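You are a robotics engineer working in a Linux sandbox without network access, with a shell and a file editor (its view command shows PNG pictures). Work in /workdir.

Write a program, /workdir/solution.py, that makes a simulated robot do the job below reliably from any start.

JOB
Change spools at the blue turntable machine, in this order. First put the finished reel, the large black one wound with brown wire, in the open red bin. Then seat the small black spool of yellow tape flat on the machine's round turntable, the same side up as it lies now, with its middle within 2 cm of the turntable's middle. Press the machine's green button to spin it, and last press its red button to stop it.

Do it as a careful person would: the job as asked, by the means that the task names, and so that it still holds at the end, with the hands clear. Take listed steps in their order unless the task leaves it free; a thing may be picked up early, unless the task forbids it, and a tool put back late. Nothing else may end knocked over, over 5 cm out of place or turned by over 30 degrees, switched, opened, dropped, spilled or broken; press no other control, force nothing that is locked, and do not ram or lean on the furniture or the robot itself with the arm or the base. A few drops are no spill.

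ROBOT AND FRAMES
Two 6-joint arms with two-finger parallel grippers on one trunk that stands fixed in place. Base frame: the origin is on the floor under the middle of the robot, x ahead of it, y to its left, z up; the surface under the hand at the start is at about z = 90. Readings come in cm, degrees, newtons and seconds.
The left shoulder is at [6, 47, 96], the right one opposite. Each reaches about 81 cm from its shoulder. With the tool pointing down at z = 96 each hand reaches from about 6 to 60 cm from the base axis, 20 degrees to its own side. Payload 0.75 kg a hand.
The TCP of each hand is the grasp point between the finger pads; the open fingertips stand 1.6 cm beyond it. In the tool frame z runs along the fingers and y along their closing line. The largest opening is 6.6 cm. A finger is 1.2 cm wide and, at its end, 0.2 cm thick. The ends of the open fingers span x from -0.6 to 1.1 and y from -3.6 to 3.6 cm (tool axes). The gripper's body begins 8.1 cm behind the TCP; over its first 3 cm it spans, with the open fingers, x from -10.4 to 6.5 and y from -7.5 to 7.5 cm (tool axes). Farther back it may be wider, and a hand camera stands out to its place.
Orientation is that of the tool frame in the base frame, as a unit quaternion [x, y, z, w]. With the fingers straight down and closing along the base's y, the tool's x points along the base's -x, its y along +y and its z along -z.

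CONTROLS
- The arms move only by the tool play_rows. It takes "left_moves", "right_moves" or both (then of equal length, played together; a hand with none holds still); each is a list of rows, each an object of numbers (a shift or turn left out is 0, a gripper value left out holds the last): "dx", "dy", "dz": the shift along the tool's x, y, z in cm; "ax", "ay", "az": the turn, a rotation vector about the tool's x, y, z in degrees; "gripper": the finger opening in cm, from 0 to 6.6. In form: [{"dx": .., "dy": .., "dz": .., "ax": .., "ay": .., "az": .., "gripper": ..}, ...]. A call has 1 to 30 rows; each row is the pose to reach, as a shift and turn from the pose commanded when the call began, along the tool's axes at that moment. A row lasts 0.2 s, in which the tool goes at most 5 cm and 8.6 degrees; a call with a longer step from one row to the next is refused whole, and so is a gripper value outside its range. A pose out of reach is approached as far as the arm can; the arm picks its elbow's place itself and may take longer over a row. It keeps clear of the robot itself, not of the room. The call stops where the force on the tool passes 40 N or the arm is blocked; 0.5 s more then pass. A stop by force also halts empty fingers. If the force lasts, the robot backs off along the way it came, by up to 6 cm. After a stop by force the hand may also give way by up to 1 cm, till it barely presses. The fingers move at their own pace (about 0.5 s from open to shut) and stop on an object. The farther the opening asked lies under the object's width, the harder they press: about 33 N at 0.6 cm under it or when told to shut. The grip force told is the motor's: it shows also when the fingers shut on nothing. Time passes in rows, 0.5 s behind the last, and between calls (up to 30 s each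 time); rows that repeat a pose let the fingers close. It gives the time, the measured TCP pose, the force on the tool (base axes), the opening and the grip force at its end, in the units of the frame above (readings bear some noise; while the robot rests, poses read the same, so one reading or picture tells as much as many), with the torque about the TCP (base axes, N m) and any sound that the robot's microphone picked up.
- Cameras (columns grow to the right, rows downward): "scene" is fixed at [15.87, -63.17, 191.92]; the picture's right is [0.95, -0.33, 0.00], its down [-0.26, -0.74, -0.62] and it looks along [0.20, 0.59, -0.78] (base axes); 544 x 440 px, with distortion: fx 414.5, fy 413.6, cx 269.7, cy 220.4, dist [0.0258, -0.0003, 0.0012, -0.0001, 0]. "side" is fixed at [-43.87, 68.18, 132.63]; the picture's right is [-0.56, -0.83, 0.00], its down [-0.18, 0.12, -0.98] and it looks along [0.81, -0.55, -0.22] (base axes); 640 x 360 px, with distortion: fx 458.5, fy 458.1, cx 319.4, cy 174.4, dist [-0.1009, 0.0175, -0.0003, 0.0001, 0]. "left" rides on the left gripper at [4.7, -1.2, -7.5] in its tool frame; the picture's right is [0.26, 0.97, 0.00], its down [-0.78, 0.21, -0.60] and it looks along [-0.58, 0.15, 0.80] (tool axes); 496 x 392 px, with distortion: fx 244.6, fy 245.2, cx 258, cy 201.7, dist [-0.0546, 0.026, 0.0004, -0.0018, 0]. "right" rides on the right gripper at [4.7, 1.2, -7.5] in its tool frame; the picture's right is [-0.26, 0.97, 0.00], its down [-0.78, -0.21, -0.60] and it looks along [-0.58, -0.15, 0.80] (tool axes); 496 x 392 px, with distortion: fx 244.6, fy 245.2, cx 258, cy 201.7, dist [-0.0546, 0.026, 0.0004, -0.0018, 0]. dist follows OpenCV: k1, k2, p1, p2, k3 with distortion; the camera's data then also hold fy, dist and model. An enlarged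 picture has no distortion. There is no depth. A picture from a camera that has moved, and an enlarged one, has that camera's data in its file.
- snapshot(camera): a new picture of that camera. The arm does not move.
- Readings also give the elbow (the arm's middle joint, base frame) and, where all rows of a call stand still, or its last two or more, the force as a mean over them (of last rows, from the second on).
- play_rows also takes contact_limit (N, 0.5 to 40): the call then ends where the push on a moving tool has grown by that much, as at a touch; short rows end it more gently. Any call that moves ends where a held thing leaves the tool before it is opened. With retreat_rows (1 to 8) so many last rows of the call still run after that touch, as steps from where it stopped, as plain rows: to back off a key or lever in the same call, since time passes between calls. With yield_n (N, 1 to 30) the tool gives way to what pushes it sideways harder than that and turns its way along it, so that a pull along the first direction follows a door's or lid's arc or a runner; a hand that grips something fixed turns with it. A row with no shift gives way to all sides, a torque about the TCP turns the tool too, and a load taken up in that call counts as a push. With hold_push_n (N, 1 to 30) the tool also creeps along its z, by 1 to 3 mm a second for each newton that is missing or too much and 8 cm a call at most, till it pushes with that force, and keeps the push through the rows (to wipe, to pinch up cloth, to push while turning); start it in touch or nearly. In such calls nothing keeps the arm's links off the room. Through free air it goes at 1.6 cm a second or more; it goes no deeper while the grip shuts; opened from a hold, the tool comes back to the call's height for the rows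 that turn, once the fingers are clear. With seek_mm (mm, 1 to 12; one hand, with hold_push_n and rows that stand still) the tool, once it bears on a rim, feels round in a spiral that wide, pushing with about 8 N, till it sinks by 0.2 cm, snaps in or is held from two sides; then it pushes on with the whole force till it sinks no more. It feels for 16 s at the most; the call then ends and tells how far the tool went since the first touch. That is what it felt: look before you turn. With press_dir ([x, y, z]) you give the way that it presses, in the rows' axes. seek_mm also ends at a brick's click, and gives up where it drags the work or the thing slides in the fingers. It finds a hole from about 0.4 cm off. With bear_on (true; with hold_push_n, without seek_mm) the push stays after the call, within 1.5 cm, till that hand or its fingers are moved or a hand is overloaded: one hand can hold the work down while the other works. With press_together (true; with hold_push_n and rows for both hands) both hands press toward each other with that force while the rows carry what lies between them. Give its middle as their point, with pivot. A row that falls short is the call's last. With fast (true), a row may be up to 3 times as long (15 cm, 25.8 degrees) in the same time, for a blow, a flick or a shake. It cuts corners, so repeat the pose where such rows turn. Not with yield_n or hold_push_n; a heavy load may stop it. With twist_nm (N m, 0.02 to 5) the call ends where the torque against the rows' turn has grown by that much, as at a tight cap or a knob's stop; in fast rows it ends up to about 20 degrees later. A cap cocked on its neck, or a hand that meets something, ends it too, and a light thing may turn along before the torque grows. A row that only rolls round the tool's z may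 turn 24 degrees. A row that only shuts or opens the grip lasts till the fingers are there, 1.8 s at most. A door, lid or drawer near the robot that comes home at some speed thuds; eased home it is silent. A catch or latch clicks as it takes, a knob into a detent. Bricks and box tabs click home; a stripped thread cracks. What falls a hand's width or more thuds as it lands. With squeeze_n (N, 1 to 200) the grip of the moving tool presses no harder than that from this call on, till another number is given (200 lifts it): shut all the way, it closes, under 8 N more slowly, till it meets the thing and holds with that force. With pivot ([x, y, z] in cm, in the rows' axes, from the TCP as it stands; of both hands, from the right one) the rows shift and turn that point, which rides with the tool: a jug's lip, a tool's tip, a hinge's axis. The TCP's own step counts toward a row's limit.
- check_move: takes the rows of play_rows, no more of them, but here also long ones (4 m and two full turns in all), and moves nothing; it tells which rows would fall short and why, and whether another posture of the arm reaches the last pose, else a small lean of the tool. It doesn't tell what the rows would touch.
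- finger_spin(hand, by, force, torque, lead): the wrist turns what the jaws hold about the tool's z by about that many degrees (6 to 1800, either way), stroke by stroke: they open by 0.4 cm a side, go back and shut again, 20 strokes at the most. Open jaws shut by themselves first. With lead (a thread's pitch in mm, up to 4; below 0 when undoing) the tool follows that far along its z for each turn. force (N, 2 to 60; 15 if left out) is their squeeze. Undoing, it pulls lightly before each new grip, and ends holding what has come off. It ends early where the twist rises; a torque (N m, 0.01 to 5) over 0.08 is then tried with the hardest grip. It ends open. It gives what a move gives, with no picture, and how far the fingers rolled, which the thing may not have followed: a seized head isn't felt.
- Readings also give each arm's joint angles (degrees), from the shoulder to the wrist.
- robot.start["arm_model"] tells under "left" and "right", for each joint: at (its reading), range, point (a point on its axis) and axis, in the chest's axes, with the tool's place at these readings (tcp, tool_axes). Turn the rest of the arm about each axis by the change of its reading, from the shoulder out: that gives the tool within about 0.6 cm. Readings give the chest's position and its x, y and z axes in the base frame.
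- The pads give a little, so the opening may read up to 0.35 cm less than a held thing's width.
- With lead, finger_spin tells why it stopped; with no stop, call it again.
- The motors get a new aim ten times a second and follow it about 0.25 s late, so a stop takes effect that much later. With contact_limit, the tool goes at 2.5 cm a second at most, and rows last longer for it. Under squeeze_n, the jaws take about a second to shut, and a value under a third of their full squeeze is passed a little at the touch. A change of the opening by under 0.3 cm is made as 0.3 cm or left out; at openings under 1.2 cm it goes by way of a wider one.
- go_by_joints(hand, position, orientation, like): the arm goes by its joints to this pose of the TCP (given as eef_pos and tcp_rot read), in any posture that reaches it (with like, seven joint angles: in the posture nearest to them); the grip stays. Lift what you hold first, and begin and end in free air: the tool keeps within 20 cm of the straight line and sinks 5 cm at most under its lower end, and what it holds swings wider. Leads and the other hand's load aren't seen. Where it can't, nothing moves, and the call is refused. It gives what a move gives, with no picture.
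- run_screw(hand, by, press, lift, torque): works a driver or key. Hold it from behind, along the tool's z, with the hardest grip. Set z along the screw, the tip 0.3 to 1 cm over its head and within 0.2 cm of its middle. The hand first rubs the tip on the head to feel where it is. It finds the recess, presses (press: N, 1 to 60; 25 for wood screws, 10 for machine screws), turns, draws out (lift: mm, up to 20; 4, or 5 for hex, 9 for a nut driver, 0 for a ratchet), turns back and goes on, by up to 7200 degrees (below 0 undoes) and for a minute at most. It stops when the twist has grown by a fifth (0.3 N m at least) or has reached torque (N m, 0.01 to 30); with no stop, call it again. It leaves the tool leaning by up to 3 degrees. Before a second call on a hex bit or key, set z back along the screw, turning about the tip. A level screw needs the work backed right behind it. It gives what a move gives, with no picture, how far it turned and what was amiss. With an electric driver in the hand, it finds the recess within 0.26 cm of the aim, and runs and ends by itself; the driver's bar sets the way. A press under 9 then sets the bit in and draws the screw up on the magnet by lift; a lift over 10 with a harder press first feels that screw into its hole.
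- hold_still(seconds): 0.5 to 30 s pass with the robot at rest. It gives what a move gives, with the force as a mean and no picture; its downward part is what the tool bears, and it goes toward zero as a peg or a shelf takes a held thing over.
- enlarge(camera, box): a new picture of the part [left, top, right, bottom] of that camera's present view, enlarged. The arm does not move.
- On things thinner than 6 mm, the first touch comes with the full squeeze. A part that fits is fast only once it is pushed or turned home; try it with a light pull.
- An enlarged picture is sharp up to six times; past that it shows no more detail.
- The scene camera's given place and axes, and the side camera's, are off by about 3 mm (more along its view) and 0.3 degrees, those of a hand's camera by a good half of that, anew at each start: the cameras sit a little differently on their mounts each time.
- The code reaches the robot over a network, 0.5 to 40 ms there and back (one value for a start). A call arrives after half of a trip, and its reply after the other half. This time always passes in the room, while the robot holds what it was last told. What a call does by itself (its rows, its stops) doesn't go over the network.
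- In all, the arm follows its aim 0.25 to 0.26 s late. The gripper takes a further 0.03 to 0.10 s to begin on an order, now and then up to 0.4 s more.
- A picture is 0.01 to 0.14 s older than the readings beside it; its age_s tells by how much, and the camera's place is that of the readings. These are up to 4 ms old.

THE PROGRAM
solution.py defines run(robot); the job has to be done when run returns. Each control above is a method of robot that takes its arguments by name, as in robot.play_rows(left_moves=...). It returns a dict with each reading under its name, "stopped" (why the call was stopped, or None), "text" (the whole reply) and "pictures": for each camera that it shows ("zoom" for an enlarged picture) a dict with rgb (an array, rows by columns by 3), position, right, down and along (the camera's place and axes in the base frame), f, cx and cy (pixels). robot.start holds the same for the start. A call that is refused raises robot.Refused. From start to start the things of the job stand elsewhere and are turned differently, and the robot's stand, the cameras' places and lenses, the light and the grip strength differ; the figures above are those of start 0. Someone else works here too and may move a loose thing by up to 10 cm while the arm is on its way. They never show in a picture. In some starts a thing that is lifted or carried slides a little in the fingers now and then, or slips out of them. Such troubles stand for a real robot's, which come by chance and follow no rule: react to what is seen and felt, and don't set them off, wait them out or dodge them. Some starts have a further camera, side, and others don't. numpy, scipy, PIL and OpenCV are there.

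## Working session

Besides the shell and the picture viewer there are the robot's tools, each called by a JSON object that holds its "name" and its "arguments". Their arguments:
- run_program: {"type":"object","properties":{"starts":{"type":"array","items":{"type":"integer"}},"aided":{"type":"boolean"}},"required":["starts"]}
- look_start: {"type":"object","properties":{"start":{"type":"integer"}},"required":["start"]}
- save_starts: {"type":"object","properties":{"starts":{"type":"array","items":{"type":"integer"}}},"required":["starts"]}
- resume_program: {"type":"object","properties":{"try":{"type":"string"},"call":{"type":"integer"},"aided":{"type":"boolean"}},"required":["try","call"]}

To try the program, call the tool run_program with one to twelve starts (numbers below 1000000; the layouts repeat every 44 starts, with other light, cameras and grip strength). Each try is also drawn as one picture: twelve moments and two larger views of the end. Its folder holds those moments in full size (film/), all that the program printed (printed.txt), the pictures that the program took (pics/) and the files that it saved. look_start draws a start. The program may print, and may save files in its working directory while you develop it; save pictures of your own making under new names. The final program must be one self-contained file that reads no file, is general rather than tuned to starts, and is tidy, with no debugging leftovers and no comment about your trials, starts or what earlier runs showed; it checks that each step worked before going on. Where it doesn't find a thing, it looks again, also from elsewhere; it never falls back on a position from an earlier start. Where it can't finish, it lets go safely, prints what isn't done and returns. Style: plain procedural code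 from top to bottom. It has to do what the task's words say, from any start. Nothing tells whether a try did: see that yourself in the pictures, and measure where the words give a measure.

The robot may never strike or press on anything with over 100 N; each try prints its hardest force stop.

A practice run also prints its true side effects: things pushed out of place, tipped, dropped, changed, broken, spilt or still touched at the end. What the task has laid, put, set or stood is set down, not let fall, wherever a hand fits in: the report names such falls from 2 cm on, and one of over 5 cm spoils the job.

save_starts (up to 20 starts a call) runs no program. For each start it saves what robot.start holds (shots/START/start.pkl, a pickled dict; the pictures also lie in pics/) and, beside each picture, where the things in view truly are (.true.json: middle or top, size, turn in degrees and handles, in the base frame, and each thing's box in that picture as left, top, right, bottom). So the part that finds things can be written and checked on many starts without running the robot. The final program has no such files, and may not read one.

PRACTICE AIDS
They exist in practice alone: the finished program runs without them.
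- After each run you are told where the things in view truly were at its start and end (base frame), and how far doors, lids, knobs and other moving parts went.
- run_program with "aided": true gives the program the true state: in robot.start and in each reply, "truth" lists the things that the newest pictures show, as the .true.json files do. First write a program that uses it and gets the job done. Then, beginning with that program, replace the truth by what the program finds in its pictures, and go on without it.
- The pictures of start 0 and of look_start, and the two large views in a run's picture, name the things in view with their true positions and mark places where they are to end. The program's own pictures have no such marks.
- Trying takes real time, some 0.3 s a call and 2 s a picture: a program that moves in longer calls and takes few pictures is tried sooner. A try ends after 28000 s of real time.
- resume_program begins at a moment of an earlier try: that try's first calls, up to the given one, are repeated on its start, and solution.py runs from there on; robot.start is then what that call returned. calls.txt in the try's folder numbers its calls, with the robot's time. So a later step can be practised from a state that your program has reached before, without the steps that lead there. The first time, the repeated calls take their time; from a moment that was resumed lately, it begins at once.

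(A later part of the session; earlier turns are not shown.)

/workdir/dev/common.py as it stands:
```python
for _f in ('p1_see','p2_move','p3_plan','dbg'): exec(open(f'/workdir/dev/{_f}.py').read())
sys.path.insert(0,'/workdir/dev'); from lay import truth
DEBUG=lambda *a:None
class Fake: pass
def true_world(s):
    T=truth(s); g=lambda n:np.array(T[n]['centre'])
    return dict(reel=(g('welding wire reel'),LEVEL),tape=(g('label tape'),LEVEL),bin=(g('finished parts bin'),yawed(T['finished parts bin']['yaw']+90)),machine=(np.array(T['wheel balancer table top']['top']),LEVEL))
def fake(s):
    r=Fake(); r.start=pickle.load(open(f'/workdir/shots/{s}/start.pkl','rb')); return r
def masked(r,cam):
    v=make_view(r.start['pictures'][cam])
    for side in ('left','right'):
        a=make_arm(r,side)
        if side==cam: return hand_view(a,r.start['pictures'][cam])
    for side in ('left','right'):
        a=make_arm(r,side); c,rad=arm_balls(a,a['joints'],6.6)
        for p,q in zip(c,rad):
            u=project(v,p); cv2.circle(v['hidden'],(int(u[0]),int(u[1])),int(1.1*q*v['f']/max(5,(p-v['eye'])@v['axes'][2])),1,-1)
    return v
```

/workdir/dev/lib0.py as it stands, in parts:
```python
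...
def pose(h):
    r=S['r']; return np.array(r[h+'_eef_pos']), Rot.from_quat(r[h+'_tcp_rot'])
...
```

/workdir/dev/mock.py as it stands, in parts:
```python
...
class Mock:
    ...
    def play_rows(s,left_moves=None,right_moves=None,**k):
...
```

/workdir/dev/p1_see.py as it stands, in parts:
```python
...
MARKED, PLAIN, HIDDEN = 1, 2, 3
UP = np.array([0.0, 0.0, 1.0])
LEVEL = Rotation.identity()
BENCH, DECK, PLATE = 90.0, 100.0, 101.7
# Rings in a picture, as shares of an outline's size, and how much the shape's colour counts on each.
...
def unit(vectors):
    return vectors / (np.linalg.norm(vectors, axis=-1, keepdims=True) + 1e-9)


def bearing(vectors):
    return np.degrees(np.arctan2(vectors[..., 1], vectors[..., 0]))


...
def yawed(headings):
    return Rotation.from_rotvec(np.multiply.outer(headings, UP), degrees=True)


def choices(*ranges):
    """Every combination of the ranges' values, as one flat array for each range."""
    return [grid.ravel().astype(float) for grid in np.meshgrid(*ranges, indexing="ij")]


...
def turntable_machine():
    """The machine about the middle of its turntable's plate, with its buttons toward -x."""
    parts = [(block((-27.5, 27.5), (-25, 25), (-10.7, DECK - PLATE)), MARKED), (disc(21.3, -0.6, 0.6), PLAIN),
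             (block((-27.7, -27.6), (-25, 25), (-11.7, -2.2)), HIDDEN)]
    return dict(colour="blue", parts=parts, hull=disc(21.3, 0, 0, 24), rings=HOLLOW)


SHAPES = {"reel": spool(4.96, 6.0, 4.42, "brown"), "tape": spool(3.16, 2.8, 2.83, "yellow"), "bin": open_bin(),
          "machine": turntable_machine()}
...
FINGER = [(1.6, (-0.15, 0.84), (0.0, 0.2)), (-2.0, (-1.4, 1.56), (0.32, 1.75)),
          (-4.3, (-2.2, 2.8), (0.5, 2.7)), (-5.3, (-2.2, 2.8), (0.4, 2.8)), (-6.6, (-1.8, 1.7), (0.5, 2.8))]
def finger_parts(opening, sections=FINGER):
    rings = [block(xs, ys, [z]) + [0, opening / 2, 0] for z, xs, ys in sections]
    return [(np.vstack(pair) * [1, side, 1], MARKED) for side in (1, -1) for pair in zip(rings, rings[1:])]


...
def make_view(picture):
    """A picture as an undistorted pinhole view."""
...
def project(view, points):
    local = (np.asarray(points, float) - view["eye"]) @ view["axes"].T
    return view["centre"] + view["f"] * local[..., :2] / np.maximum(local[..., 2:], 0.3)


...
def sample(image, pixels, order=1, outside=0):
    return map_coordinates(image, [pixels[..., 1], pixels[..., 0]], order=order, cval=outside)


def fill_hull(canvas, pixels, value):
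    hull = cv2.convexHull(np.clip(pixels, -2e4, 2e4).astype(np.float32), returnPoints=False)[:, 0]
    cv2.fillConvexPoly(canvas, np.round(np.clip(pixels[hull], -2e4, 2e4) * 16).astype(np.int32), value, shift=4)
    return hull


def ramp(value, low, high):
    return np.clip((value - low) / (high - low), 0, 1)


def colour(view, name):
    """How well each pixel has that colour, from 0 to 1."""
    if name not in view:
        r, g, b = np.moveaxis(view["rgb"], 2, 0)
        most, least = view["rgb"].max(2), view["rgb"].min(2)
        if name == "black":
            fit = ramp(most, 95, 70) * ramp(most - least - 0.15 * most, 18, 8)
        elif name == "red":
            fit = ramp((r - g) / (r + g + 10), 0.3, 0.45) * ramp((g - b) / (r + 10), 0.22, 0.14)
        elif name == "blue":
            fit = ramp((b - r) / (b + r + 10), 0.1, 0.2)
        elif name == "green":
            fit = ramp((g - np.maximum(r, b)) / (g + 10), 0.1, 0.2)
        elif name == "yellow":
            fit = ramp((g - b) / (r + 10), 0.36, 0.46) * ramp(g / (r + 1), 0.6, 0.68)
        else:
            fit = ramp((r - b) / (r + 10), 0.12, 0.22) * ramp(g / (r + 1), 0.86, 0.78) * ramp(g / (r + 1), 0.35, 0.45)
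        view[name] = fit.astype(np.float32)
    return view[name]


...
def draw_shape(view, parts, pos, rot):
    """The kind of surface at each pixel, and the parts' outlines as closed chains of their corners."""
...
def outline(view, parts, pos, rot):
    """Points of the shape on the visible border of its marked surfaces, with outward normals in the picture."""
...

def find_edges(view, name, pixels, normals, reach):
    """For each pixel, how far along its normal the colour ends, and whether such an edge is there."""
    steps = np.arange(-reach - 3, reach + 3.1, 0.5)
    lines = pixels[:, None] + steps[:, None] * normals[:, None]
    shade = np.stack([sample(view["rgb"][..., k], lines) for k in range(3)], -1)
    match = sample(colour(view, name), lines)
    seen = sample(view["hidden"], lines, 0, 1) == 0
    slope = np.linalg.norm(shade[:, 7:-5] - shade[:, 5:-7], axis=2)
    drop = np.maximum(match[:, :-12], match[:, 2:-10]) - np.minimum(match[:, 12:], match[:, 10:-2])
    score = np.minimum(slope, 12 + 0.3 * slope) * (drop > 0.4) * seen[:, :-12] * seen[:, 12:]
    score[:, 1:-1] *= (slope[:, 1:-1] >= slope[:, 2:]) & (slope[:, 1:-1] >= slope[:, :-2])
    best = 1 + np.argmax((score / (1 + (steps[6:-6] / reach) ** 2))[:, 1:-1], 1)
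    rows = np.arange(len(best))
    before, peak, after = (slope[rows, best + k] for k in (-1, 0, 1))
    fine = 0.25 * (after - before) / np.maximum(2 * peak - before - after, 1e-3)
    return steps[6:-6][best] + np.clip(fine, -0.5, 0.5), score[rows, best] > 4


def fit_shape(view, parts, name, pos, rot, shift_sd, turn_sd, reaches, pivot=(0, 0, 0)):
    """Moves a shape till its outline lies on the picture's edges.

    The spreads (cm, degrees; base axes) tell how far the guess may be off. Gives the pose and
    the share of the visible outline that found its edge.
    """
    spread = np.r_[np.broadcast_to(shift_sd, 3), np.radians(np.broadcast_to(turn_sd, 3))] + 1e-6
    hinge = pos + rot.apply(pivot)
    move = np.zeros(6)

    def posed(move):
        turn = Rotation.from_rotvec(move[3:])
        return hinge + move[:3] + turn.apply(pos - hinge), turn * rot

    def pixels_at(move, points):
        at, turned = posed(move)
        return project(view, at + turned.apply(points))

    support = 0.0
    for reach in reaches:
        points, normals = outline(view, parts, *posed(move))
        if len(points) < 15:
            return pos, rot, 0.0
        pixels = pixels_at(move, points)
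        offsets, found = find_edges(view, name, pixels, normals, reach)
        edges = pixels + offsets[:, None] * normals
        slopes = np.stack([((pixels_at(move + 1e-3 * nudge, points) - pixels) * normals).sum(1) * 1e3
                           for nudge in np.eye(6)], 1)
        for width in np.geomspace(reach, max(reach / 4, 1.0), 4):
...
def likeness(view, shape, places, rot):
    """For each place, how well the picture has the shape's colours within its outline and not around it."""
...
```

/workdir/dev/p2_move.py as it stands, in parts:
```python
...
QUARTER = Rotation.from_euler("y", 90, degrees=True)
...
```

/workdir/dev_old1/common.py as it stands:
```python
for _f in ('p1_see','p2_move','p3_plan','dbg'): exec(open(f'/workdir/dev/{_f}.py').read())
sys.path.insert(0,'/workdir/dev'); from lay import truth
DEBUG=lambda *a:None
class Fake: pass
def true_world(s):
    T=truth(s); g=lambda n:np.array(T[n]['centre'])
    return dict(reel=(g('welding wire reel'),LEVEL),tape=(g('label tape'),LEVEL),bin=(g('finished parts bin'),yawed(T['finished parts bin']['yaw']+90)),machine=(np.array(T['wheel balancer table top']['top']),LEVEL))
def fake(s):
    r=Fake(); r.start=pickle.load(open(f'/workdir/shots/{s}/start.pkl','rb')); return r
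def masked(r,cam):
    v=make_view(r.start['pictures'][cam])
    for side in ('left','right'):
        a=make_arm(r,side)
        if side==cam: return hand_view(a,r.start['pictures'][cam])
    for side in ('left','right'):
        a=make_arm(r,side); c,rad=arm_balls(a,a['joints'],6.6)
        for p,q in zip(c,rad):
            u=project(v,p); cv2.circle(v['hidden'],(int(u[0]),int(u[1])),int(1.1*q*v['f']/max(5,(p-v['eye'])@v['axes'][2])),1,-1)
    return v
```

```bash
cd /workdir; sed -i 's/block((-27.5, 27.5), (-25, 25), (-10.7, DECK - PLATE)), MARKED), (disc(21.3, -0.6, 0.6), PLAIN)/block((-27.6, 27.6), (-25.4, 25.4), (-10.6, DECK - PLATE)), MARKED), (disc(21.35, -0.2, 0.85), PLAIN)/; s/block((-27.7, -27.6), (-25, 25), (-11.7, -2.2))/block((-27.8, -27.7), (-25.4, 25.4), (-11.7, -2.2))/' dev/p1_see.py
cat > dev/t_wind.py <<'E'
exec(open('/workdir/dev/common.py').read())
# colour statistics relative to the bench
for s in range(0,32):
    r=fake(s); W=true_world(s); row=[]
    for cam in ('scene','right','left'):
        v=masked(r,cam); m=W['machine'][0]
        x,y=choices(m[0]+np.arange(-32,5,2),m[1]-np.arange(28,90,2)); u=project(v,np.c_[x,y,0*x+90]); ok=sample(v['hidden'],u,0,1)==0
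        if ok.sum()<20: continue
        wood=np.array([np.median(sample(v['rgb'][...,k],u[ok])) for k in range(3)])
        t=''
        for name in ('reel','tape'):
            p,rot,sup=fit_shape(v,SHAPES[name]['parts'],'black',*W[name],[1.5,1.5,.1],0 if cam=='scene' else [3,3,0],(8,5,3,3) if cam=='scene' else (24,16,8,4,3))
            if sup<.5: continue
            c,_=draw_shape(v,SHAPES[name]['parts'],p,rot); k=np.ones((3,3),np.uint8)
            pm=cv2.erode((c==PLAIN).astype(np.uint8),k)>0; mm=cv2.erode((c==MARKED).astype(np.uint8),k)>0
            if pm.sum()>3 and mm.sum()>3: t+=f' {name} {sup:.2f} w{np.median(v["rgb"][pm],0)/wood} f{(np.median(v["rgb"][mm],0)/wood)[0]:.2f} n{pm.sum()} m{colour(v,SHAPES[name]["winding"])[pm].mean():.2f}'
        if t: print(s,cam[:2],wood.round(),t)
E
timeout 550 python3 dev/t_wind.py
```

```text
0 sc [146. 103.  66.]  reel 0.76 w[0.55 0.5  0.48] f0.23 n53 m1.00 tape 0.82 w[0.81 0.88 0.71] f0.19 n7 m0.06
0 ri [146. 100.  63.]  reel 0.99 w[0.52 0.49 0.47] f0.21 n1695 m1.00
1 sc [136. 104.  72.]  reel 0.75 w[0.35 0.3  0.27] f0.25 n88 m1.00 tape 0.78 w[0.67 0.72 0.42] f0.23 n6 m0.68
2 sc [140. 104.  71.]  reel 0.93 w[0.35 0.29 0.28] f0.21 n360 m1.00 tape 0.67 w[0.59 0.61 0.36] f0.24 n45 m0.42
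3 sc [131.  96.  61.]  reel 0.68 w[0.55 0.54 0.58] f0.21 n146 m1.00 tape 0.85 w[1.04 1.18 0.93] f0.23 n8 m0.21
4 sc [152. 116.  81.]  reel 0.75 w[0.34 0.29 0.26] f0.27 n194 m1.00 tape 0.81 w[0.71 0.75 0.46] f0.23 n17 m0.53
5 sc [170. 130.  93.]  reel 0.71 w[0.43 0.38 0.37] f0.20 n165 m1.00 tape 0.70 w[0.84 0.88 0.58] f0.21 n16 m0.35
6 sc [160. 116.  73.]  reel 0.62 w[0.37 0.32 0.29] f0.22 n197 m1.00 tape 0.77 w[0.78 0.82 0.56] f0.25 n16 m0.35
6 le [87. 79. 77.]  tape 0.58 w[1.75 1.49 0.54] f0.42 n274 m0.87
7 sc [117.  87.  65.]  reel 0.71 w[0.4  0.36 0.34] f0.28 n378 m1.00 tape 0.73 w[0.44 0.69 1.31] f0.26 n73 m0.00
8 sc [159. 118.  80.]  reel 0.65 w[0.38 0.33 0.29] f0.28 n162 m1.00 tape 0.68 w[0.56 0.6  0.42] f0.20 n15 m0.17
8 le [149. 109.  75.]  reel 0.96 w[0.39 0.33 0.31] f0.17 n202 m1.00
9 sc [146. 107.  71.]  reel 0.64 w[0.47 0.42 0.41] f0.17 n248 m1.00 tape 0.72 w[0.98 1.06 0.77] f0.19 n28 m0.36
10 sc [167. 126.  85.]  tape 0.77 w[0.81 0.85 0.61] f0.24 n26 m0.47
10 le [139. 106.  82.]  tape 1.00 w[0.58 0.59 0.22] f0.20 n71 m0.94
11 sc [151. 114.  77.]  reel 0.79 w[0.32 0.28 0.25] f0.20 n87 m1.00
11 le [155. 119.  83.]  tape 0.78 w[1.12 1.21 0.6 ] f0.20 n281 m0.96
12 sc [154. 119.  88.]  reel 0.61 w[0.32 0.26 0.22] f0.29 n191 m1.00 tape 0.83 w[0.57 0.79 1.35] f0.26 n21 m0.04
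12 le [146. 105.  83.]  tape 0.83 w[0.94 0.99 0.43] f0.25 n199 m0.92
13 sc [143. 111.  76.]  reel 0.65 w[0.46 0.4  0.38] f0.17 n274 m1.00 tape 0.72 w[0.9  0.98 0.9 ] f0.19 n37 m0.14
14 sc [125.  93.  69.]  reel 0.73 w[0.38 0.32 0.28] f0.22 n114 m1.00
14 le [48. 58. 72.]  tape 0.57 w[2.86 1.97 0.56] f0.49 n221 m0.99
15 sc [164. 125.  84.]  reel 0.59 w[0.5  0.45 0.44] f0.19 n206 m1.00 tape 0.81 w[1.09 1.21 0.84] f0.20 n18 m0.69
15 le [175. 133.  94.]  tape 0.88 w[1.02 1.04 0.46] f0.26 n365 m0.93
16 sc [109.  86.  64.]  reel 0.80 w[0.33 0.41 0.52] f0.24 n12 m0.10
16 le [140. 105.  78.]  reel 0.98 w[0.54 0.53 0.52] f0.15 n528 m1.00
17 sc [176. 136.  94.]  reel 0.80 w[0.43 0.38 0.37] f0.28 n362 m1.00 tape 0.72 w[0.84 0.88 0.54] f0.21 n48 m0.62
17 ri [189. 147. 104.]  reel 0.98 w[0.56 0.51 0.51] f0.23 n155 m1.00 tape 0.56 w[0.97 1.02 0.65] f0.19 n90 m0.68
17 le [123.  92.  77.]  reel 0.96 w[0.57 0.5  0.38] f0.33 n1776 m1.00
18 sc [160. 126.  89.]  reel 0.86 w[0.3  0.24 0.21] f0.24 n20 m1.00 tape 0.65 w[0.75 0.77 0.5 ] f0.22 n31 m0.31
19 sc [123.  87.  58.]  reel 0.59 w[0.39 0.33 0.29] f0.26 n104 m1.00 tape 0.67 w[0.84 0.9  0.6 ] f0.22 n9 m0.21
19 le [142. 104.  76.]  tape 0.61 w[0.64 0.68 0.41] f0.24 n28 m0.30
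20 sc [132.  99.  65.]  reel 0.74 w[0.41 0.38 0.38] f0.21 n225 m1.00 tape 0.74 w[1.13 1.26 0.82] f0.24 n20 m0.79
20 le [116.  88.  62.]  tape 0.62 w[0.58 0.76 0.89] f0.26 n272 m0.40
21 sc [180. 141.  97.]  reel 0.68 w[0.34 0.28 0.26] f0.24 n64 m1.00 tape 0.77 w[0.62 0.63 0.41] f0.23 n14 m0.38
21 le [180. 132. 100.]  tape 0.60 w[1.27 1.46 0.88] f0.24 n6 m0.76
22 sc [127. 105.  85.]  reel 0.75 w[0.32 0.28 0.26] f0.25 n114 m1.00 tape 0.90 w[0.45 0.46 0.32] f0.29 n4 m0.00
23 sc [123.  99.  68.]  reel 0.94 w[0.37 0.3  0.29] f0.20 n169 m1.00 tape 0.83 w[0.79 0.82 0.58] f0.19 n14 m0.52
24 sc [157. 118.  82.]  reel 0.60 w[0.48 0.43 0.42] f0.20 n298 m1.00 tape 0.72 w[0.96 1.04 0.65] f0.21 n32 m0.78
25 sc [124.  88.  59.]  reel 0.72 w[0.52 0.48 0.5 ] f0.25 n296 m1.00 tape 0.75 w[1.06 1.16 0.78] f0.27 n30 m0.42
26 sc [165. 129.  87.]  reel 0.62 w[0.46 0.42 0.4 ] f0.24 n94 m1.00 tape 0.84 w[0.82 0.88 0.58] f0.22 n10 m0.73
27 sc [139.  99.  65.]  reel 0.62 w[0.49 0.44 0.42] f0.20 n221 m1.00 tape 0.76 w[1.16 1.33 0.88] f0.23 n20 m0.75
27 le [134. 101.  68.]  reel 0.93 w[0.52 0.45 0.43] f0.24 n2034 m1.00
28 sc [132.  97.  71.]  reel 0.71 w[0.38 0.32 0.29] f0.30 n163 m1.00 tape 0.56 w[0.34 0.6  1.29] f0.32 n16 m0.00
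28 ri [151. 112.  77.]  reel 0.98 w[0.53 0.47 0.44] f0.21 n254 m1.00
29 sc [164. 129.  85.]  reel 0.65 w[0.39 0.34 0.32] f0.26 n198 m1.00 tape 0.76 w[0.78 0.79 0.57] f0.21 n19 m0.63
30 sc [143. 110.  74.]  reel 0.82 w[0.47 0.45 0.44] f0.19 n252 m1.00 tape 0.81 w[0.76 0.84 0.59] f0.19 n31 m0.60
30 le [127.  99.  71.]  reel 0.94 w[0.56 0.5  0.43] f0.25 n1460 m1.00
31 sc [163. 119.  76.]  reel 0.66 w[0.3  0.23 0.2 ] f0.29 n217 m1.00 tape 0.55 w[0.63 0.63 0.34] f0.23 n32 m0.49
31 le [159. 125.  83.]  reel 0.90 w[0.39 0.3  0.26] f0.14 n657 m1.00
```

```bash
cd /workdir; python3 - <<'E'
s=open('dev/p1_see.py').read()
s=s.replace('''            fit = ramp((r - b) / (r + 10), 0.12, 0.22) * ramp(g / (r + 1), 0.86, 0.78) * ramp(g / (r + 1), 0.35, 0.45)
''','''            fit = ramp((r - b) / (r + 10), 0.12, 0.22) * ramp(g / (r + 1), 0.9, 0.84) * ramp(g / (r + 1), 0.4, 0.5)
            wood = np.percentile(r[fit >= fit.max()], 70)
            fit *= ramp(r / (wood + 1), 0.68, 0.54)
''')
open('dev/p1_see.py','w').write(s)
E
cat > dev/t_find.py <<'E'
exec(open('/workdir/dev/common.py').read())
import time
def poses_of(name):
    if name=='bin': return [(93.75,yawed(np.float64(h))) for h in range(0,360,15)]
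    if name=='tape': return [(91.4,LEVEL)]
    return [(93,LEVEL)]+[(95,yawed(np.float64(h))*QUARTER) for h in range(0,180,20)]
for s in range(32):
    r=fake(s); v=masked(r,'scene'); W=true_world(s); m=W['machine'][0]; t=time.time(); row=f'{s:2d}'
    for c,_ in SHAPES['machine']['parts']: fill_hull(v['hidden'],project(v,m+c),1)
    x,y=choices(m[0]+np.arange(-35,16,.8),m[1]-np.arange(22,100,.8))
    for name in ('reel','tape','bin'):
        sh=SHAPES[name]; C=[]
        for k,(z,rot) in enumerate(poses_of(name)):
            P=np.c_[x,y,0*x+z]
            tint=np.maximum(colour(v,sh['colour']),colour(v,sh.get('winding',sh['colour'])))
            P=P[sample(cv2.blur(tint,(5,5)),project(v,P))>.4]
            C.append(np.c_[P,likeness(v,sh,P,rot),0*P[:,0]+k])
        C=np.vstack(C); d=np.linalg.norm((C[:,:3]-W[name][0])[:,:2],axis=1); near=d<4.5
        a=C[near][np.argmax(C[near,3])] if near.any() else np.zeros(5); b=C[~near][np.argmax(C[~near,3])]
        extra=''
        if name=='reel' and near.any(): extra=' st%.2f'%C[near&(C[:,4]>0),3].max()+' fl%.2f'%C[near&(C[:,4]==0),3].max()
        if name=='bin': extra=' yaw%4d'%((a[4]*15-bearing(W['bin'][1].apply([1,0,0]))+180)%360-180)
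        row+=f' | {name} {a[3]:.2f} d{np.linalg.norm((a[:3]-W[name][0])[:2]):.1f}{extra} false {b[3]:.2f} {(b[:2]-m[:2]).round()}'
    print(row,'%.1f'%(time.time()-t))
E
timeout 550 python3 dev/t_find.py
```

```text
 0 | reel 0.95 d0.3 st0.93 fl0.95 false 0.92 [ 14. -62.] | tape 0.66 d0.8 false 0.56 [-22. -55.] | bin 1.00 d0.7 yaw-175 false 0.71 [ -1. -76.] 0.3
 1 | reel 0.89 d0.6 st0.89 fl0.89 false 0.88 [ 15. -66.] | tape 0.71 d0.8 false 0.54 [-16. -52.] | bin 1.00 d2.7 yaw 176 false 0.70 [-16. -71.] 0.2
 2 | reel 0.93 d1.2 st0.89 fl0.93 false 0.76 [-18. -64.] | tape 0.68 d3.4 false 0.65 [-16. -63.] | bin 1.00 d1.5 yaw  -6 false 0.83 [  2. -57.] 0.2
 3 | reel 0.90 d2.1 st0.90 fl0.90 false 0.88 [ 12. -67.] | tape 0.55 d0.6 false 0.72 [ -8. -52.] | bin 0.98 d2.4 yaw-176 false 0.82 [-21. -75.] 0.2
 4 | reel 0.91 d0.4 st0.90 fl0.91 false 0.79 [-21. -32.] | tape 0.72 d0.9 false 0.56 [-25. -45.] | bin 1.00 d1.8 yaw   4 false 0.77 [-12. -68.] 0.2
 5 | reel 0.91 d0.5 st0.90 fl0.91 false 0.75 [-10. -59.] | tape 0.60 d0.3 false 0.70 [ -7. -68.] | bin 0.76 d1.0 yaw  -7 false 0.66 [-29. -67.] 0.2
 6 | reel 0.91 d0.5 st0.91 fl0.91 false 0.96 [ 12. -58.] | tape 0.68 d1.0 false 0.57 [-16. -38.] | bin 0.72 d2.3 yaw -18 false 0.67 [-31. -66.] 0.2
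 7 | reel 0.82 d3.8 st0.82 fl0.82 false 0.84 [-13. -52.] | tape 0.75 d1.2 false 0.85 [-12. -64.] | bin 0.97 d2.7 yaw 114 false 0.91 [-15. -80.] 0.3
 8 | reel 0.87 d1.3 st0.87 fl0.86 false 0.87 [  6. -60.] | tape 0.77 d2.7 false 0.71 [  7. -59.] | bin 0.99 d1.2 yaw 175 false 0.69 [-21. -76.] 0.3
 9 | reel 0.91 d1.7 st0.90 fl0.91 false 0.62 [ -2. -31.] | tape 0.59 d1.1 false 0.62 [-17. -57.] | bin 1.00 d1.7 yaw  -1 false 0.72 [  3. -78.] 0.2
10 | reel 0.76 d3.7 st0.76 fl0.60 false 0.81 [  3. -61.] | tape 0.68 d2.3 false 0.77 [-29. -48.] | bin 0.88 d3.8 yaw  82 false 0.78 [-24. -63.] 0.3
11 | reel 0.90 d1.5 st0.90 fl0.90 false 0.81 [ 15. -67.] | tape 0.68 d0.5 false 0.64 [ -9. -89.] | bin 0.98 d0.4 yaw   7 false 0.63 [-22. -77.] 0.2
12 | reel 0.90 d0.4 st0.86 fl0.90 false 0.66 [-25. -44.] | tape 0.71 d0.5 false 0.74 [-27. -54.] | bin 0.85 d2.4 yaw   6 false 0.75 [-21. -83.] 0.2
13 | reel 0.91 d0.9 st0.90 fl0.91 false 0.59 [-25. -48.] | tape 0.62 d0.1 false 0.67 [-17. -54.] | bin 1.00 d1.3 yaw  -3 false 0.86 [  4. -69.] 0.2
14 | reel 0.92 d1.5 st0.92 fl0.92 false 0.68 [-26. -32.] | tape 0.76 d1.3 false 0.58 [ -9. -51.] | bin 1.00 d1.6 yaw  -7 false 0.83 [-13. -72.] 0.2
15 | reel 0.93 d0.8 st0.93 fl0.93 false 0.75 [ 15. -59.] | tape 0.71 d0.4 false 0.57 [-26. -54.] | bin 1.00 d1.7 yaw 173 false 0.78 [ -1. -80.] 0.2
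16 | reel 0.97 d0.8 st0.97 fl0.95 false 0.75 [-31. -27.] | tape 0.34 d2.3 false 0.59 [-17. -50.] | bin 0.92 d3.6 yaw-176 false 0.83 [-20. -72.] 0.2
17 | reel 0.92 d1.0 st0.91 fl0.92 false 0.88 [  7. -60.] | tape 0.70 d0.5 false 0.73 [  7. -59.] | bin 1.00 d1.2 yaw  -5 false 0.68 [-10. -64.] 0.2
18 | reel 0.94 d0.7 st0.94 fl0.92 false 0.88 [  7. -60.] | tape 0.67 d3.1 false 0.72 [-18. -51.] | bin 0.45 d4.0 yaw -53 false 0.62 [-15. -68.] 0.3
19 | reel 0.84 d1.4 st0.84 fl0.80 false 0.93 [  8. -60.] | tape 0.73 d2.0 false 0.61 [-20. -78.] | bin 0.57 d4.0 yaw  20 false 0.62 [-27. -75.] 0.2
20 | reel 0.90 d1.8 st0.89 fl0.90 false 0.80 [-25. -45.] | tape 0.76 d0.4 false 0.63 [-20. -51.] | bin 1.00 d0.5 yaw  -4 false 0.76 [-14. -82.] 0.3
21 | reel 0.94 d1.1 st0.94 fl0.94 false 0.91 [ 14. -65.] | tape 0.70 d1.0 false 0.70 [ -8. -60.] | bin 1.00 d1.2 yaw   1 false 0.69 [-22. -84.] 0.2
22 | reel 0.90 d0.6 st0.90 fl0.86 false 0.69 [-21. -32.] | tape 0.89 d1.6 false 0.58 [-32. -47.] | bin 1.00 d1.6 yaw  -5 false 0.81 [-17. -68.] 0.2
23 | reel 0.96 d1.2 st0.94 fl0.96 false 0.72 [-19. -32.] | tape 0.87 d0.8 false 0.62 [  0. -25.] | bin 1.00 d1.0 yaw   8 false 0.88 [-21. -71.] 0.2
24 | reel 0.92 d1.4 st0.90 fl0.92 false 0.88 [ 15. -64.] | tape 0.81 d0.6 false 0.63 [-21. -54.] | bin 0.94 d3.9 yaw 175 false 0.95 [-13. -82.] 0.3
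25 | reel 0.89 d0.3 st0.88 fl0.89 false 0.97 [  9. -59.] | tape 0.75 d0.6 false 0.64 [-10. -39.] | bin 1.00 d2.0 yaw-114 false 0.82 [-12. -76.] 0.3
26 | reel 0.91 d0.4 st0.91 fl0.91 false 0.58 [-26. -71.] | tape 0.71 d1.1 false 0.52 [  1. -24.] | bin 1.00 d0.3 yaw 178 false 0.66 [ -5. -78.] 0.2
27 | reel 0.91 d1.6 st0.90 fl0.91 false 0.79 [  9. -60.] | tape 0.71 d0.7 false 0.73 [ -1. -46.] | bin 1.00 d3.1 yaw-175 false 1.00 [-25. -74.] 0.3
28 | reel 0.90 d0.6 st0.90 fl0.90 false 0.72 [-22. -48.] | tape 0.59 d0.4 false 0.70 [-25. -56.] | bin 1.00 d0.9 yaw -10 false 0.76 [-19. -73.] 0.2
29 | reel 0.91 d2.3 st0.91 fl0.90 false 0.61 [  5. -35.] | tape 0.70 d0.8 false 0.60 [-13. -38.] | bin 1.00 d0.8 yaw  -2 false 0.71 [  2. -80.] 0.2
30 | reel 0.89 d1.8 st0.89 fl0.89 false 0.74 [ 15. -58.] | tape 0.65 d0.7 false 0.62 [-23. -44.] | bin 1.00 d1.0 yaw  -4 false 0.71 [-27. -69.] 0.2
31 | reel 0.94 d0.8 st0.92 fl0.94 false 0.87 [  4. -60.] | tape 0.77 d3.2 false 0.61 [  5. -60.] | bin 0.61 d3.0 yaw-165 false 0.56 [-25. -61.] 0.2
```

```bash
cd /workdir; cat > dev/p2_move.py <<'E'


# ---------------------------------------------------------------- the arms
UPPER_ARM, FOREARM, HAND = 30.59, 30.0, 20.0
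# Command minus reading of each joint at rest (degrees), after turning down and after turning up,
# and what the arm's weight adds to it as the upper arm leans out.
FIRST_LAG = [[-0.2, -1.45, -0.6, -0.15, -0.5, -0.25], [0.2, 0.25, 0.3, 0.35, 0.2, 0.25]]
SAG = np.array([[0, -1.6, 0, 0, 0, 0], [0, -0.55, 0, 0, 0, 0]])
SMALLEST_TURN = np.array([0.06, 0.1, 0.15, 0.4, 0.3, 0.5])


class Trouble(Exception):
    """A step did not work out."""


def tool_turn(heading, tilt=0.0):
    """Fingers down, leaned by tilt to point toward the heading."""
    return Rotation.from_euler("ZY", np.stack(np.broadcast_arrays(heading, 180.0 - tilt), -1), degrees=True)


def joints_for(arm, pos, rot):
    """Waist, shoulder, elbow and wrist angles for a pose, and the wrist's distance from the shoulder."""
    wrist = pos - rot.apply([0, 0, HAND]) - arm["shoulder"]
    stretch = np.linalg.norm(wrist, axis=-1)
    span = np.clip(stretch, 1, UPPER_ARM + FOREARM - 0.01)
    waist, rise = np.arctan2(wrist[..., 1], wrist[..., 0]), np.arcsin(wrist[..., 2] / stretch)
    upper = rise + np.arccos((UPPER_ARM ** 2 + span ** 2 - FOREARM ** 2) / (2 * UPPER_ARM * span))
    fore = rise - np.arccos((FOREARM ** 2 + span ** 2 - UPPER_ARM ** 2) / (2 * FOREARM * span))
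    in_hand = Rotation.from_euler("ZY", np.stack([waist, -fore], -1)).inv() * rot * QUARTER.inv()
    angles = np.concatenate([np.stack([waist, np.pi / 2 - upper, upper - fore], -1), in_hand.as_euler("XYX")], -1)
    return np.degrees(angles), stretch


def links_for(arm, joints):
    """Elbow, wrist, TCP and the tool's turn at these joint angles."""
    waist, lean, bend = np.moveaxis(np.radians(joints[..., :3]), -1, 0)

    def link(length, slope):
        return length * np.stack([np.sin(slope) * np.cos(waist), np.sin(slope) * np.sin(waist), np.cos(slope)], -1)

    elbow = arm["shoulder"] + link(UPPER_ARM, lean)
    wrist = elbow + link(FOREARM, lean + bend)
    rot = (Rotation.from_euler("ZY", np.stack([waist, lean + bend - np.pi / 2], -1))
           * Rotation.from_euler("XYX", joints[..., 3:], degrees=True) * QUARTER)
    return elbow, wrist, wrist + rot.apply([0, 0, HAND]), rot


def take_readings(arm, reply):
    side = arm["side"]
    arm["pos"], arm["read_rot"] = np.array(reply[side + "_eef_pos"]), Rotation.from_quat(reply[side + "_tcp_rot"])
    arm["opening"] = reply[side + "_gripper_width"]
    arm["joints"] = joints_for(arm, arm["pos"], arm["read_rot"])[0]
    arm["reply"] = reply  # DEBUG


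def make_arm(robot, side):
    start = robot.start
    shoulder = np.array(start["chest position"]) + np.array(start["arm_model"][side]["point"][1])
    arm = dict(robot=robot, side=side, shoulder=shoulder, lag=np.array(FIRST_LAG), lean=LEVEL, mount=np.zeros(3),
               holds=None)
    take_readings(arm, start)
    arm["aim"] = arm["pos"], arm["read_rot"]
    return arm


def renew_aim(arm):
    """Commands the present pose outright, so that the pose from which rows count is known exactly."""
    arm["aim"] = arm["pos"], arm["read_rot"]
    take_readings(arm, arm["robot"].go_by_joints(hand=arm["side"], position=arm["pos"].tolist(),
                                                 orientation=arm["read_rot"].as_quat().tolist()))
    DEBUG("  renew", arm["side"], arm["pos"] - arm["aim"][0], joints_for(arm, *arm["aim"])[0] - arm["joints"])


def true_rot(arm):
    """The tool's turn as read, put right by what the hand's camera has shown."""
    return arm["lean"] * arm["read_rot"]


def send_rows(arm, poses, grip=None, **options):
    """Plays commanded poses, in as many calls as they need. Tells whether it was stopped."""
    chain = [arm["aim"]]
    for pos, rot in poses:
        last_pos, last_rot = chain[-1]
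        turn = (last_rot.inv() * rot).as_rotvec()
        count = int(max(np.linalg.norm(pos - last_pos) / 4.5, np.degrees(np.linalg.norm(turn)) / 8)) + 1
        chain += [(last_pos + (pos - last_pos) * k / count, last_rot * Rotation.from_rotvec(turn * k / count))
                  for k in range(1, count + 1)]
    for first in range(0, len(chain) - 1, 20):
        (from_pos, from_rot), part = chain[first], chain[first + 1:first + 21]
        steps = [np.r_[from_rot.inv().apply(pos - from_pos), (from_rot.inv() * rot).as_rotvec(degrees=True)]
                 for pos, rot in part]
        rows = [dict(zip(("dx", "dy", "dz", "ax", "ay", "az"), step.tolist())) for step in steps]
        if grip is not None:
            rows[0]["gripper"] = grip
        reply = arm["robot"].play_rows(**{arm["side"] + "_moves": rows}, **options)
        take_readings(arm, reply)
        arm["aim"] = (arm["pos"], arm["read_rot"]) if reply["stopped"] else part[-1]
        if reply["stopped"] and "contact_limit" in options:
            way = unit(part[-1][0] - from_pos)
            pos, rot = min(part, key=lambda pose: abs((pose[0] - arm["pos"]) @ way))
            arm["aim"] = pos + way * ((arm["pos"] - pos) @ way), rot
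        if reply["stopped"]:
            DEBUG("  STOP", reply["stopped"][:110], reply[arm["side"] + "_ft_force"])
        if arm["holds"] and arm["opening"] < 2:
            name, arm["holds"] = arm["holds"], None
            raise Trouble(f"the {name} slipped out of the fingers")
        if reply["stopped"]:
            return True
    return False


def follow(arm, path, grip=None, **options):
    """Runs through joint angles, leading each joint by the lag that friction and weight give it.

    The lags are then learnt anew from where the joints came to rest. Tells whether it was stopped.
    """
    last = arm["joints"]
    lead = joints_for(arm, *arm["aim"])[0] - last
    way = np.full(6, -1)
    poses = []
    for joints in path:
        turning = np.abs(joints - last) > SMALLEST_TURN
        way = np.where(turning, joints > last, way)
        lead = np.where(way >= 0, (arm["lag"] + SAG * np.sin(np.radians(joints[1])))[way, np.arange(6)], lead)
        last = np.where(turning, joints, last)
        poses.append(links_for(arm, joints + lead)[2:])
    if send_rows(arm, poses, grip, **options):
        return True
    for k in np.flatnonzero(way >= 0):
        arm["lag"][way[k], k] += np.clip(0.6 * (path[-1][k] - arm["joints"][k]), -0.5, 0.5)
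    return False


def line(arm, pos, rot, step):
    """Joint angles along the straight way from the present pose."""
    turn = (true_rot(arm).inv() * rot).as_rotvec()
    count = int(max(np.linalg.norm(pos - arm["pos"]) / step, np.degrees(np.linalg.norm(turn)) / (2.5 * step))) + 1
    shares = np.arange(1, count + 1)[:, None] / count
    return joints_for(arm, arm["pos"] + shares * (pos - arm["pos"]),
                      arm["read_rot"] * Rotation.from_rotvec(shares * turn))[0]


def miss(arm, pos):
    """How far the hand is from a place; its height counts less."""
    return np.abs((pos - arm["pos"]) * [1, 1, 0.6]).max()


def move(arm, pos, rot, step=1.0, within=np.inf, tries=3, grip=None):
    """Goes straight to a pose, and corrects till it is that near."""
    for _ in range(tries):
        if follow(arm, line(arm, pos, rot, step), grip):
            raise Trouble("the hand met something")
        DEBUG("  move", arm["side"], pos, "err", arm["pos"] - pos, (true_rot(arm) * rot.inv()).as_rotvec(degrees=True).round(1), arm["reply"][arm["side"] + "_ft_force"], "%.1f" % joints_for(arm, pos, rot)[1])
        if miss(arm, pos) < within:
            break


def set_grip(arm, opening):
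    send_rows(arm, [arm["aim"]] * 3, opening)
    DEBUG("  grip", opening, arm["opening"], arm["reply"][arm["side"] + "_finger_force"], arm["pos"])


def hand_view(arm, picture=None):
    """A view from the hand's camera, put where it truly is, with the fingers masked."""
    view = make_view(picture or arm["robot"].snapshot(camera=arm["side"])["pictures"][arm["side"]])
    view["eye"] = arm["pos"] + arm["lean"].apply(view["eye"] - arm["pos"] - arm["read_rot"].apply(arm["mount"]))
    view["axes"] = view["axes"] @ arm["lean"].as_matrix().T
    hide(view, finger_parts(arm["opening"]), arm["pos"], true_rot(arm))
    return view


def check_mount(arm, picture=None):
    """Measures how the camera sits on the hand, from the fingertips in its picture."""
    view = hand_view(arm, picture)
    view["hidden"][:] = 0
    hide(view, finger_parts(arm["opening"], FINGER[1:]), arm["pos"], true_rot(arm))
    tips = dict(parts=finger_parts(arm["opening"], FINGER[:2]), colour="black")
    pos, _, support = fit_shape(view, tips, arm["pos"], true_rot(arm), 0.2, 0, (12, 8, 4, 3))
    DEBUG("mount", arm["side"], true_rot(arm).inv().apply(pos - arm["pos"]), round(support, 2))
    if support > 0.7:
        arm["mount"] = arm["mount"] + true_rot(arm).inv().apply(pos - arm["pos"])
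    return support > 0.7
E
python3 - <<'E'
s=open('/workdir/dev/p1_see.py').read()
s=s.replace('''LEVEL = Rotation.identity()
''','''LEVEL, QUARTER = Rotation.identity(), Rotation.from_euler("y", 90, degrees=True)
''')
s=s.replace('''def ramp(value''','''def hide(view, parts, pos, rot):
    """Marks what these parts cover as not to be judged."""
    cover = np.zeros_like(view["hidden"])
    for corners, _ in parts:
        fill_hull(cover, project(view, pos + rot.apply(corners)), 1)
    view["hidden"] |= cv2.dilate(cover, np.ones((7, 7), np.uint8))


def ramp(value''')
s=s.replace('def fit_shape(view, parts, name, pos, rot, shift_sd, turn_sd, reaches, pivot=(0, 0, 0)):','def fit_shape(view, shape, pos, rot, shift_sd, turn_sd, reaches):')
s=s.replace('''    hinge = pos + rot.apply(pivot)
''','')
s=s.replace('''        turn = Rotation.from_rotvec(move[3:])
        return hinge + move[:3] + turn.apply(pos - hinge), turn * rot
''','''        return pos + move[:3], Rotation.from_rotvec(move[3:]) * rot
''')
s=s.replace('outline(view, parts, *posed(move))','outline(view, shape["parts"], *posed(move))').replace('find_edges(view, name, pixels, normals, reach)\n        edges','find_edges(view, shape["colour"], pixels, normals, reach)\n        edges')
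open('/workdir/dev/p1_see.py','w').write(s)
E
cat > /tmp/t_mount.py <<'E'
exec(open('/workdir/dev/common.py').read())
out=[]
DEBUG=lambda *a: out.append(a[2:])
for s in range(32):
    r=fake(s); out.clear()
    for side in ('left','right'): check_mount(make_arm(r,side),r.start['pictures'][side])
    print(s,*[x for a in out for x in a])
E
timeout 300 python3 /tmp/t_mount.py
```

```text
0 [0.1  0.02 0.05] 0.91 [ 0.04 -0.01 -0.03] 0.97
1 [-0.05  0.25  0.31] 0.96 [-0.07 -0.23 -0.14] 0.94
2 [-0.07 -0.02  0.48] 0.98 [-0.04  0.02  0.13] 0.97
3 [-0.06 -0.04  0.24] 0.87 [-0.05 -0.06 -0.05] 0.95
4 [0.01 0.07 0.12] 0.88 [ 0.21  0.07 -0.  ] 0.98
5 [ 0.09 -0.09  0.49] 0.91 [-0.1  -0.02  0.24] 0.97
6 [ 0.01 -0.17  0.14] 0.82 [-0.05  0.17 -0.14] 0.88
7 [-0.08  0.22  0.52] 0.95 [ 0.09  0.07 -0.25] 0.97
8 [-0.12 -0.03 -0.1 ] 0.97 [0.03 0.05 0.07] 0.95
9 [-0.26  0.    0.43] 0.97 [-0.04  0.11 -0.19] 0.96
10 [0.17 0.03 0.19] 0.98 [-0.11  0.09 -0.2 ] 0.93
11 [ 0.02 -0.35 -0.05] 0.96 [-0.03  0.   -0.13] 0.94
12 [ 0.03 -0.3   0.09] 0.97 [-0.14 -0.04  0.1 ] 0.99
13 [-0.29  0.09  0.4 ] 0.97 [-0.01 -0.09  0.02] 0.96
14 [ 0.09  0.11 -0.03] 0.75 [-0.06 -0.01 -0.15] 0.97
15 [ 0.19 -0.08  0.1 ] 0.98 [ 0.04 -0.01 -0.07] 0.96
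16 [ 0.12 -0.17  0.11] 0.98 [ 0.25  0.14 -0.27] 0.96
17 [ 0.16 -0.19 -0.24] 0.7 [-0.05  0.07  0.04] 1.0
18 [-0.15  0.27  0.28] 0.75 [-0.1   0.02 -0.06] 0.97
19 [-0.09  0.05  0.24] 0.98 [ 0.11 -0.09 -0.11] 0.98
20 [ 0.21  0.08 -0.06] 0.98 [-0.13  0.04  0.18] 0.97
21 [-0.1   0.02  0.24] 0.97 [-0.12 -0.16 -0.03] 0.96
22 [ 0.05 -0.28 -0.12] 0.76 [ 0.01 -0.14  0.06] 0.96
23 [ 0.29 -0.02  0.19] 0.84 [-0.01  0.02 -0.15] 0.96
24 [-0.32 -0.04  0.5 ] 0.96 [-0.07  0.05 -0.07] 0.97
25 [-0.04  0.07  0.09] 0.97 [ 0.23  0.05 -0.07] 0.99
26 [ 0.05 -0.02  0.07] 0.88 [ 0.02 -0.06 -0.18] 0.96
27 [0.13 0.16 0.06] 0.99 [-0.1   0.15 -0.31] 0.96
28 [-0.05 -0.13  0.24] 0.77 [ 0.01  0.16 -0.04] 0.79
29 [ 0.02  0.13 -0.25] 0.97 [-0.05  0.19  0.  ] 0.95
30 [ 0.1  -0.2  -0.31] 0.97 [-0.    0.07 -0.3 ] 0.97
31 [-0.11 -0.13  0.08] 0.97 [-0.25  0.05  0.12] 0.69
```

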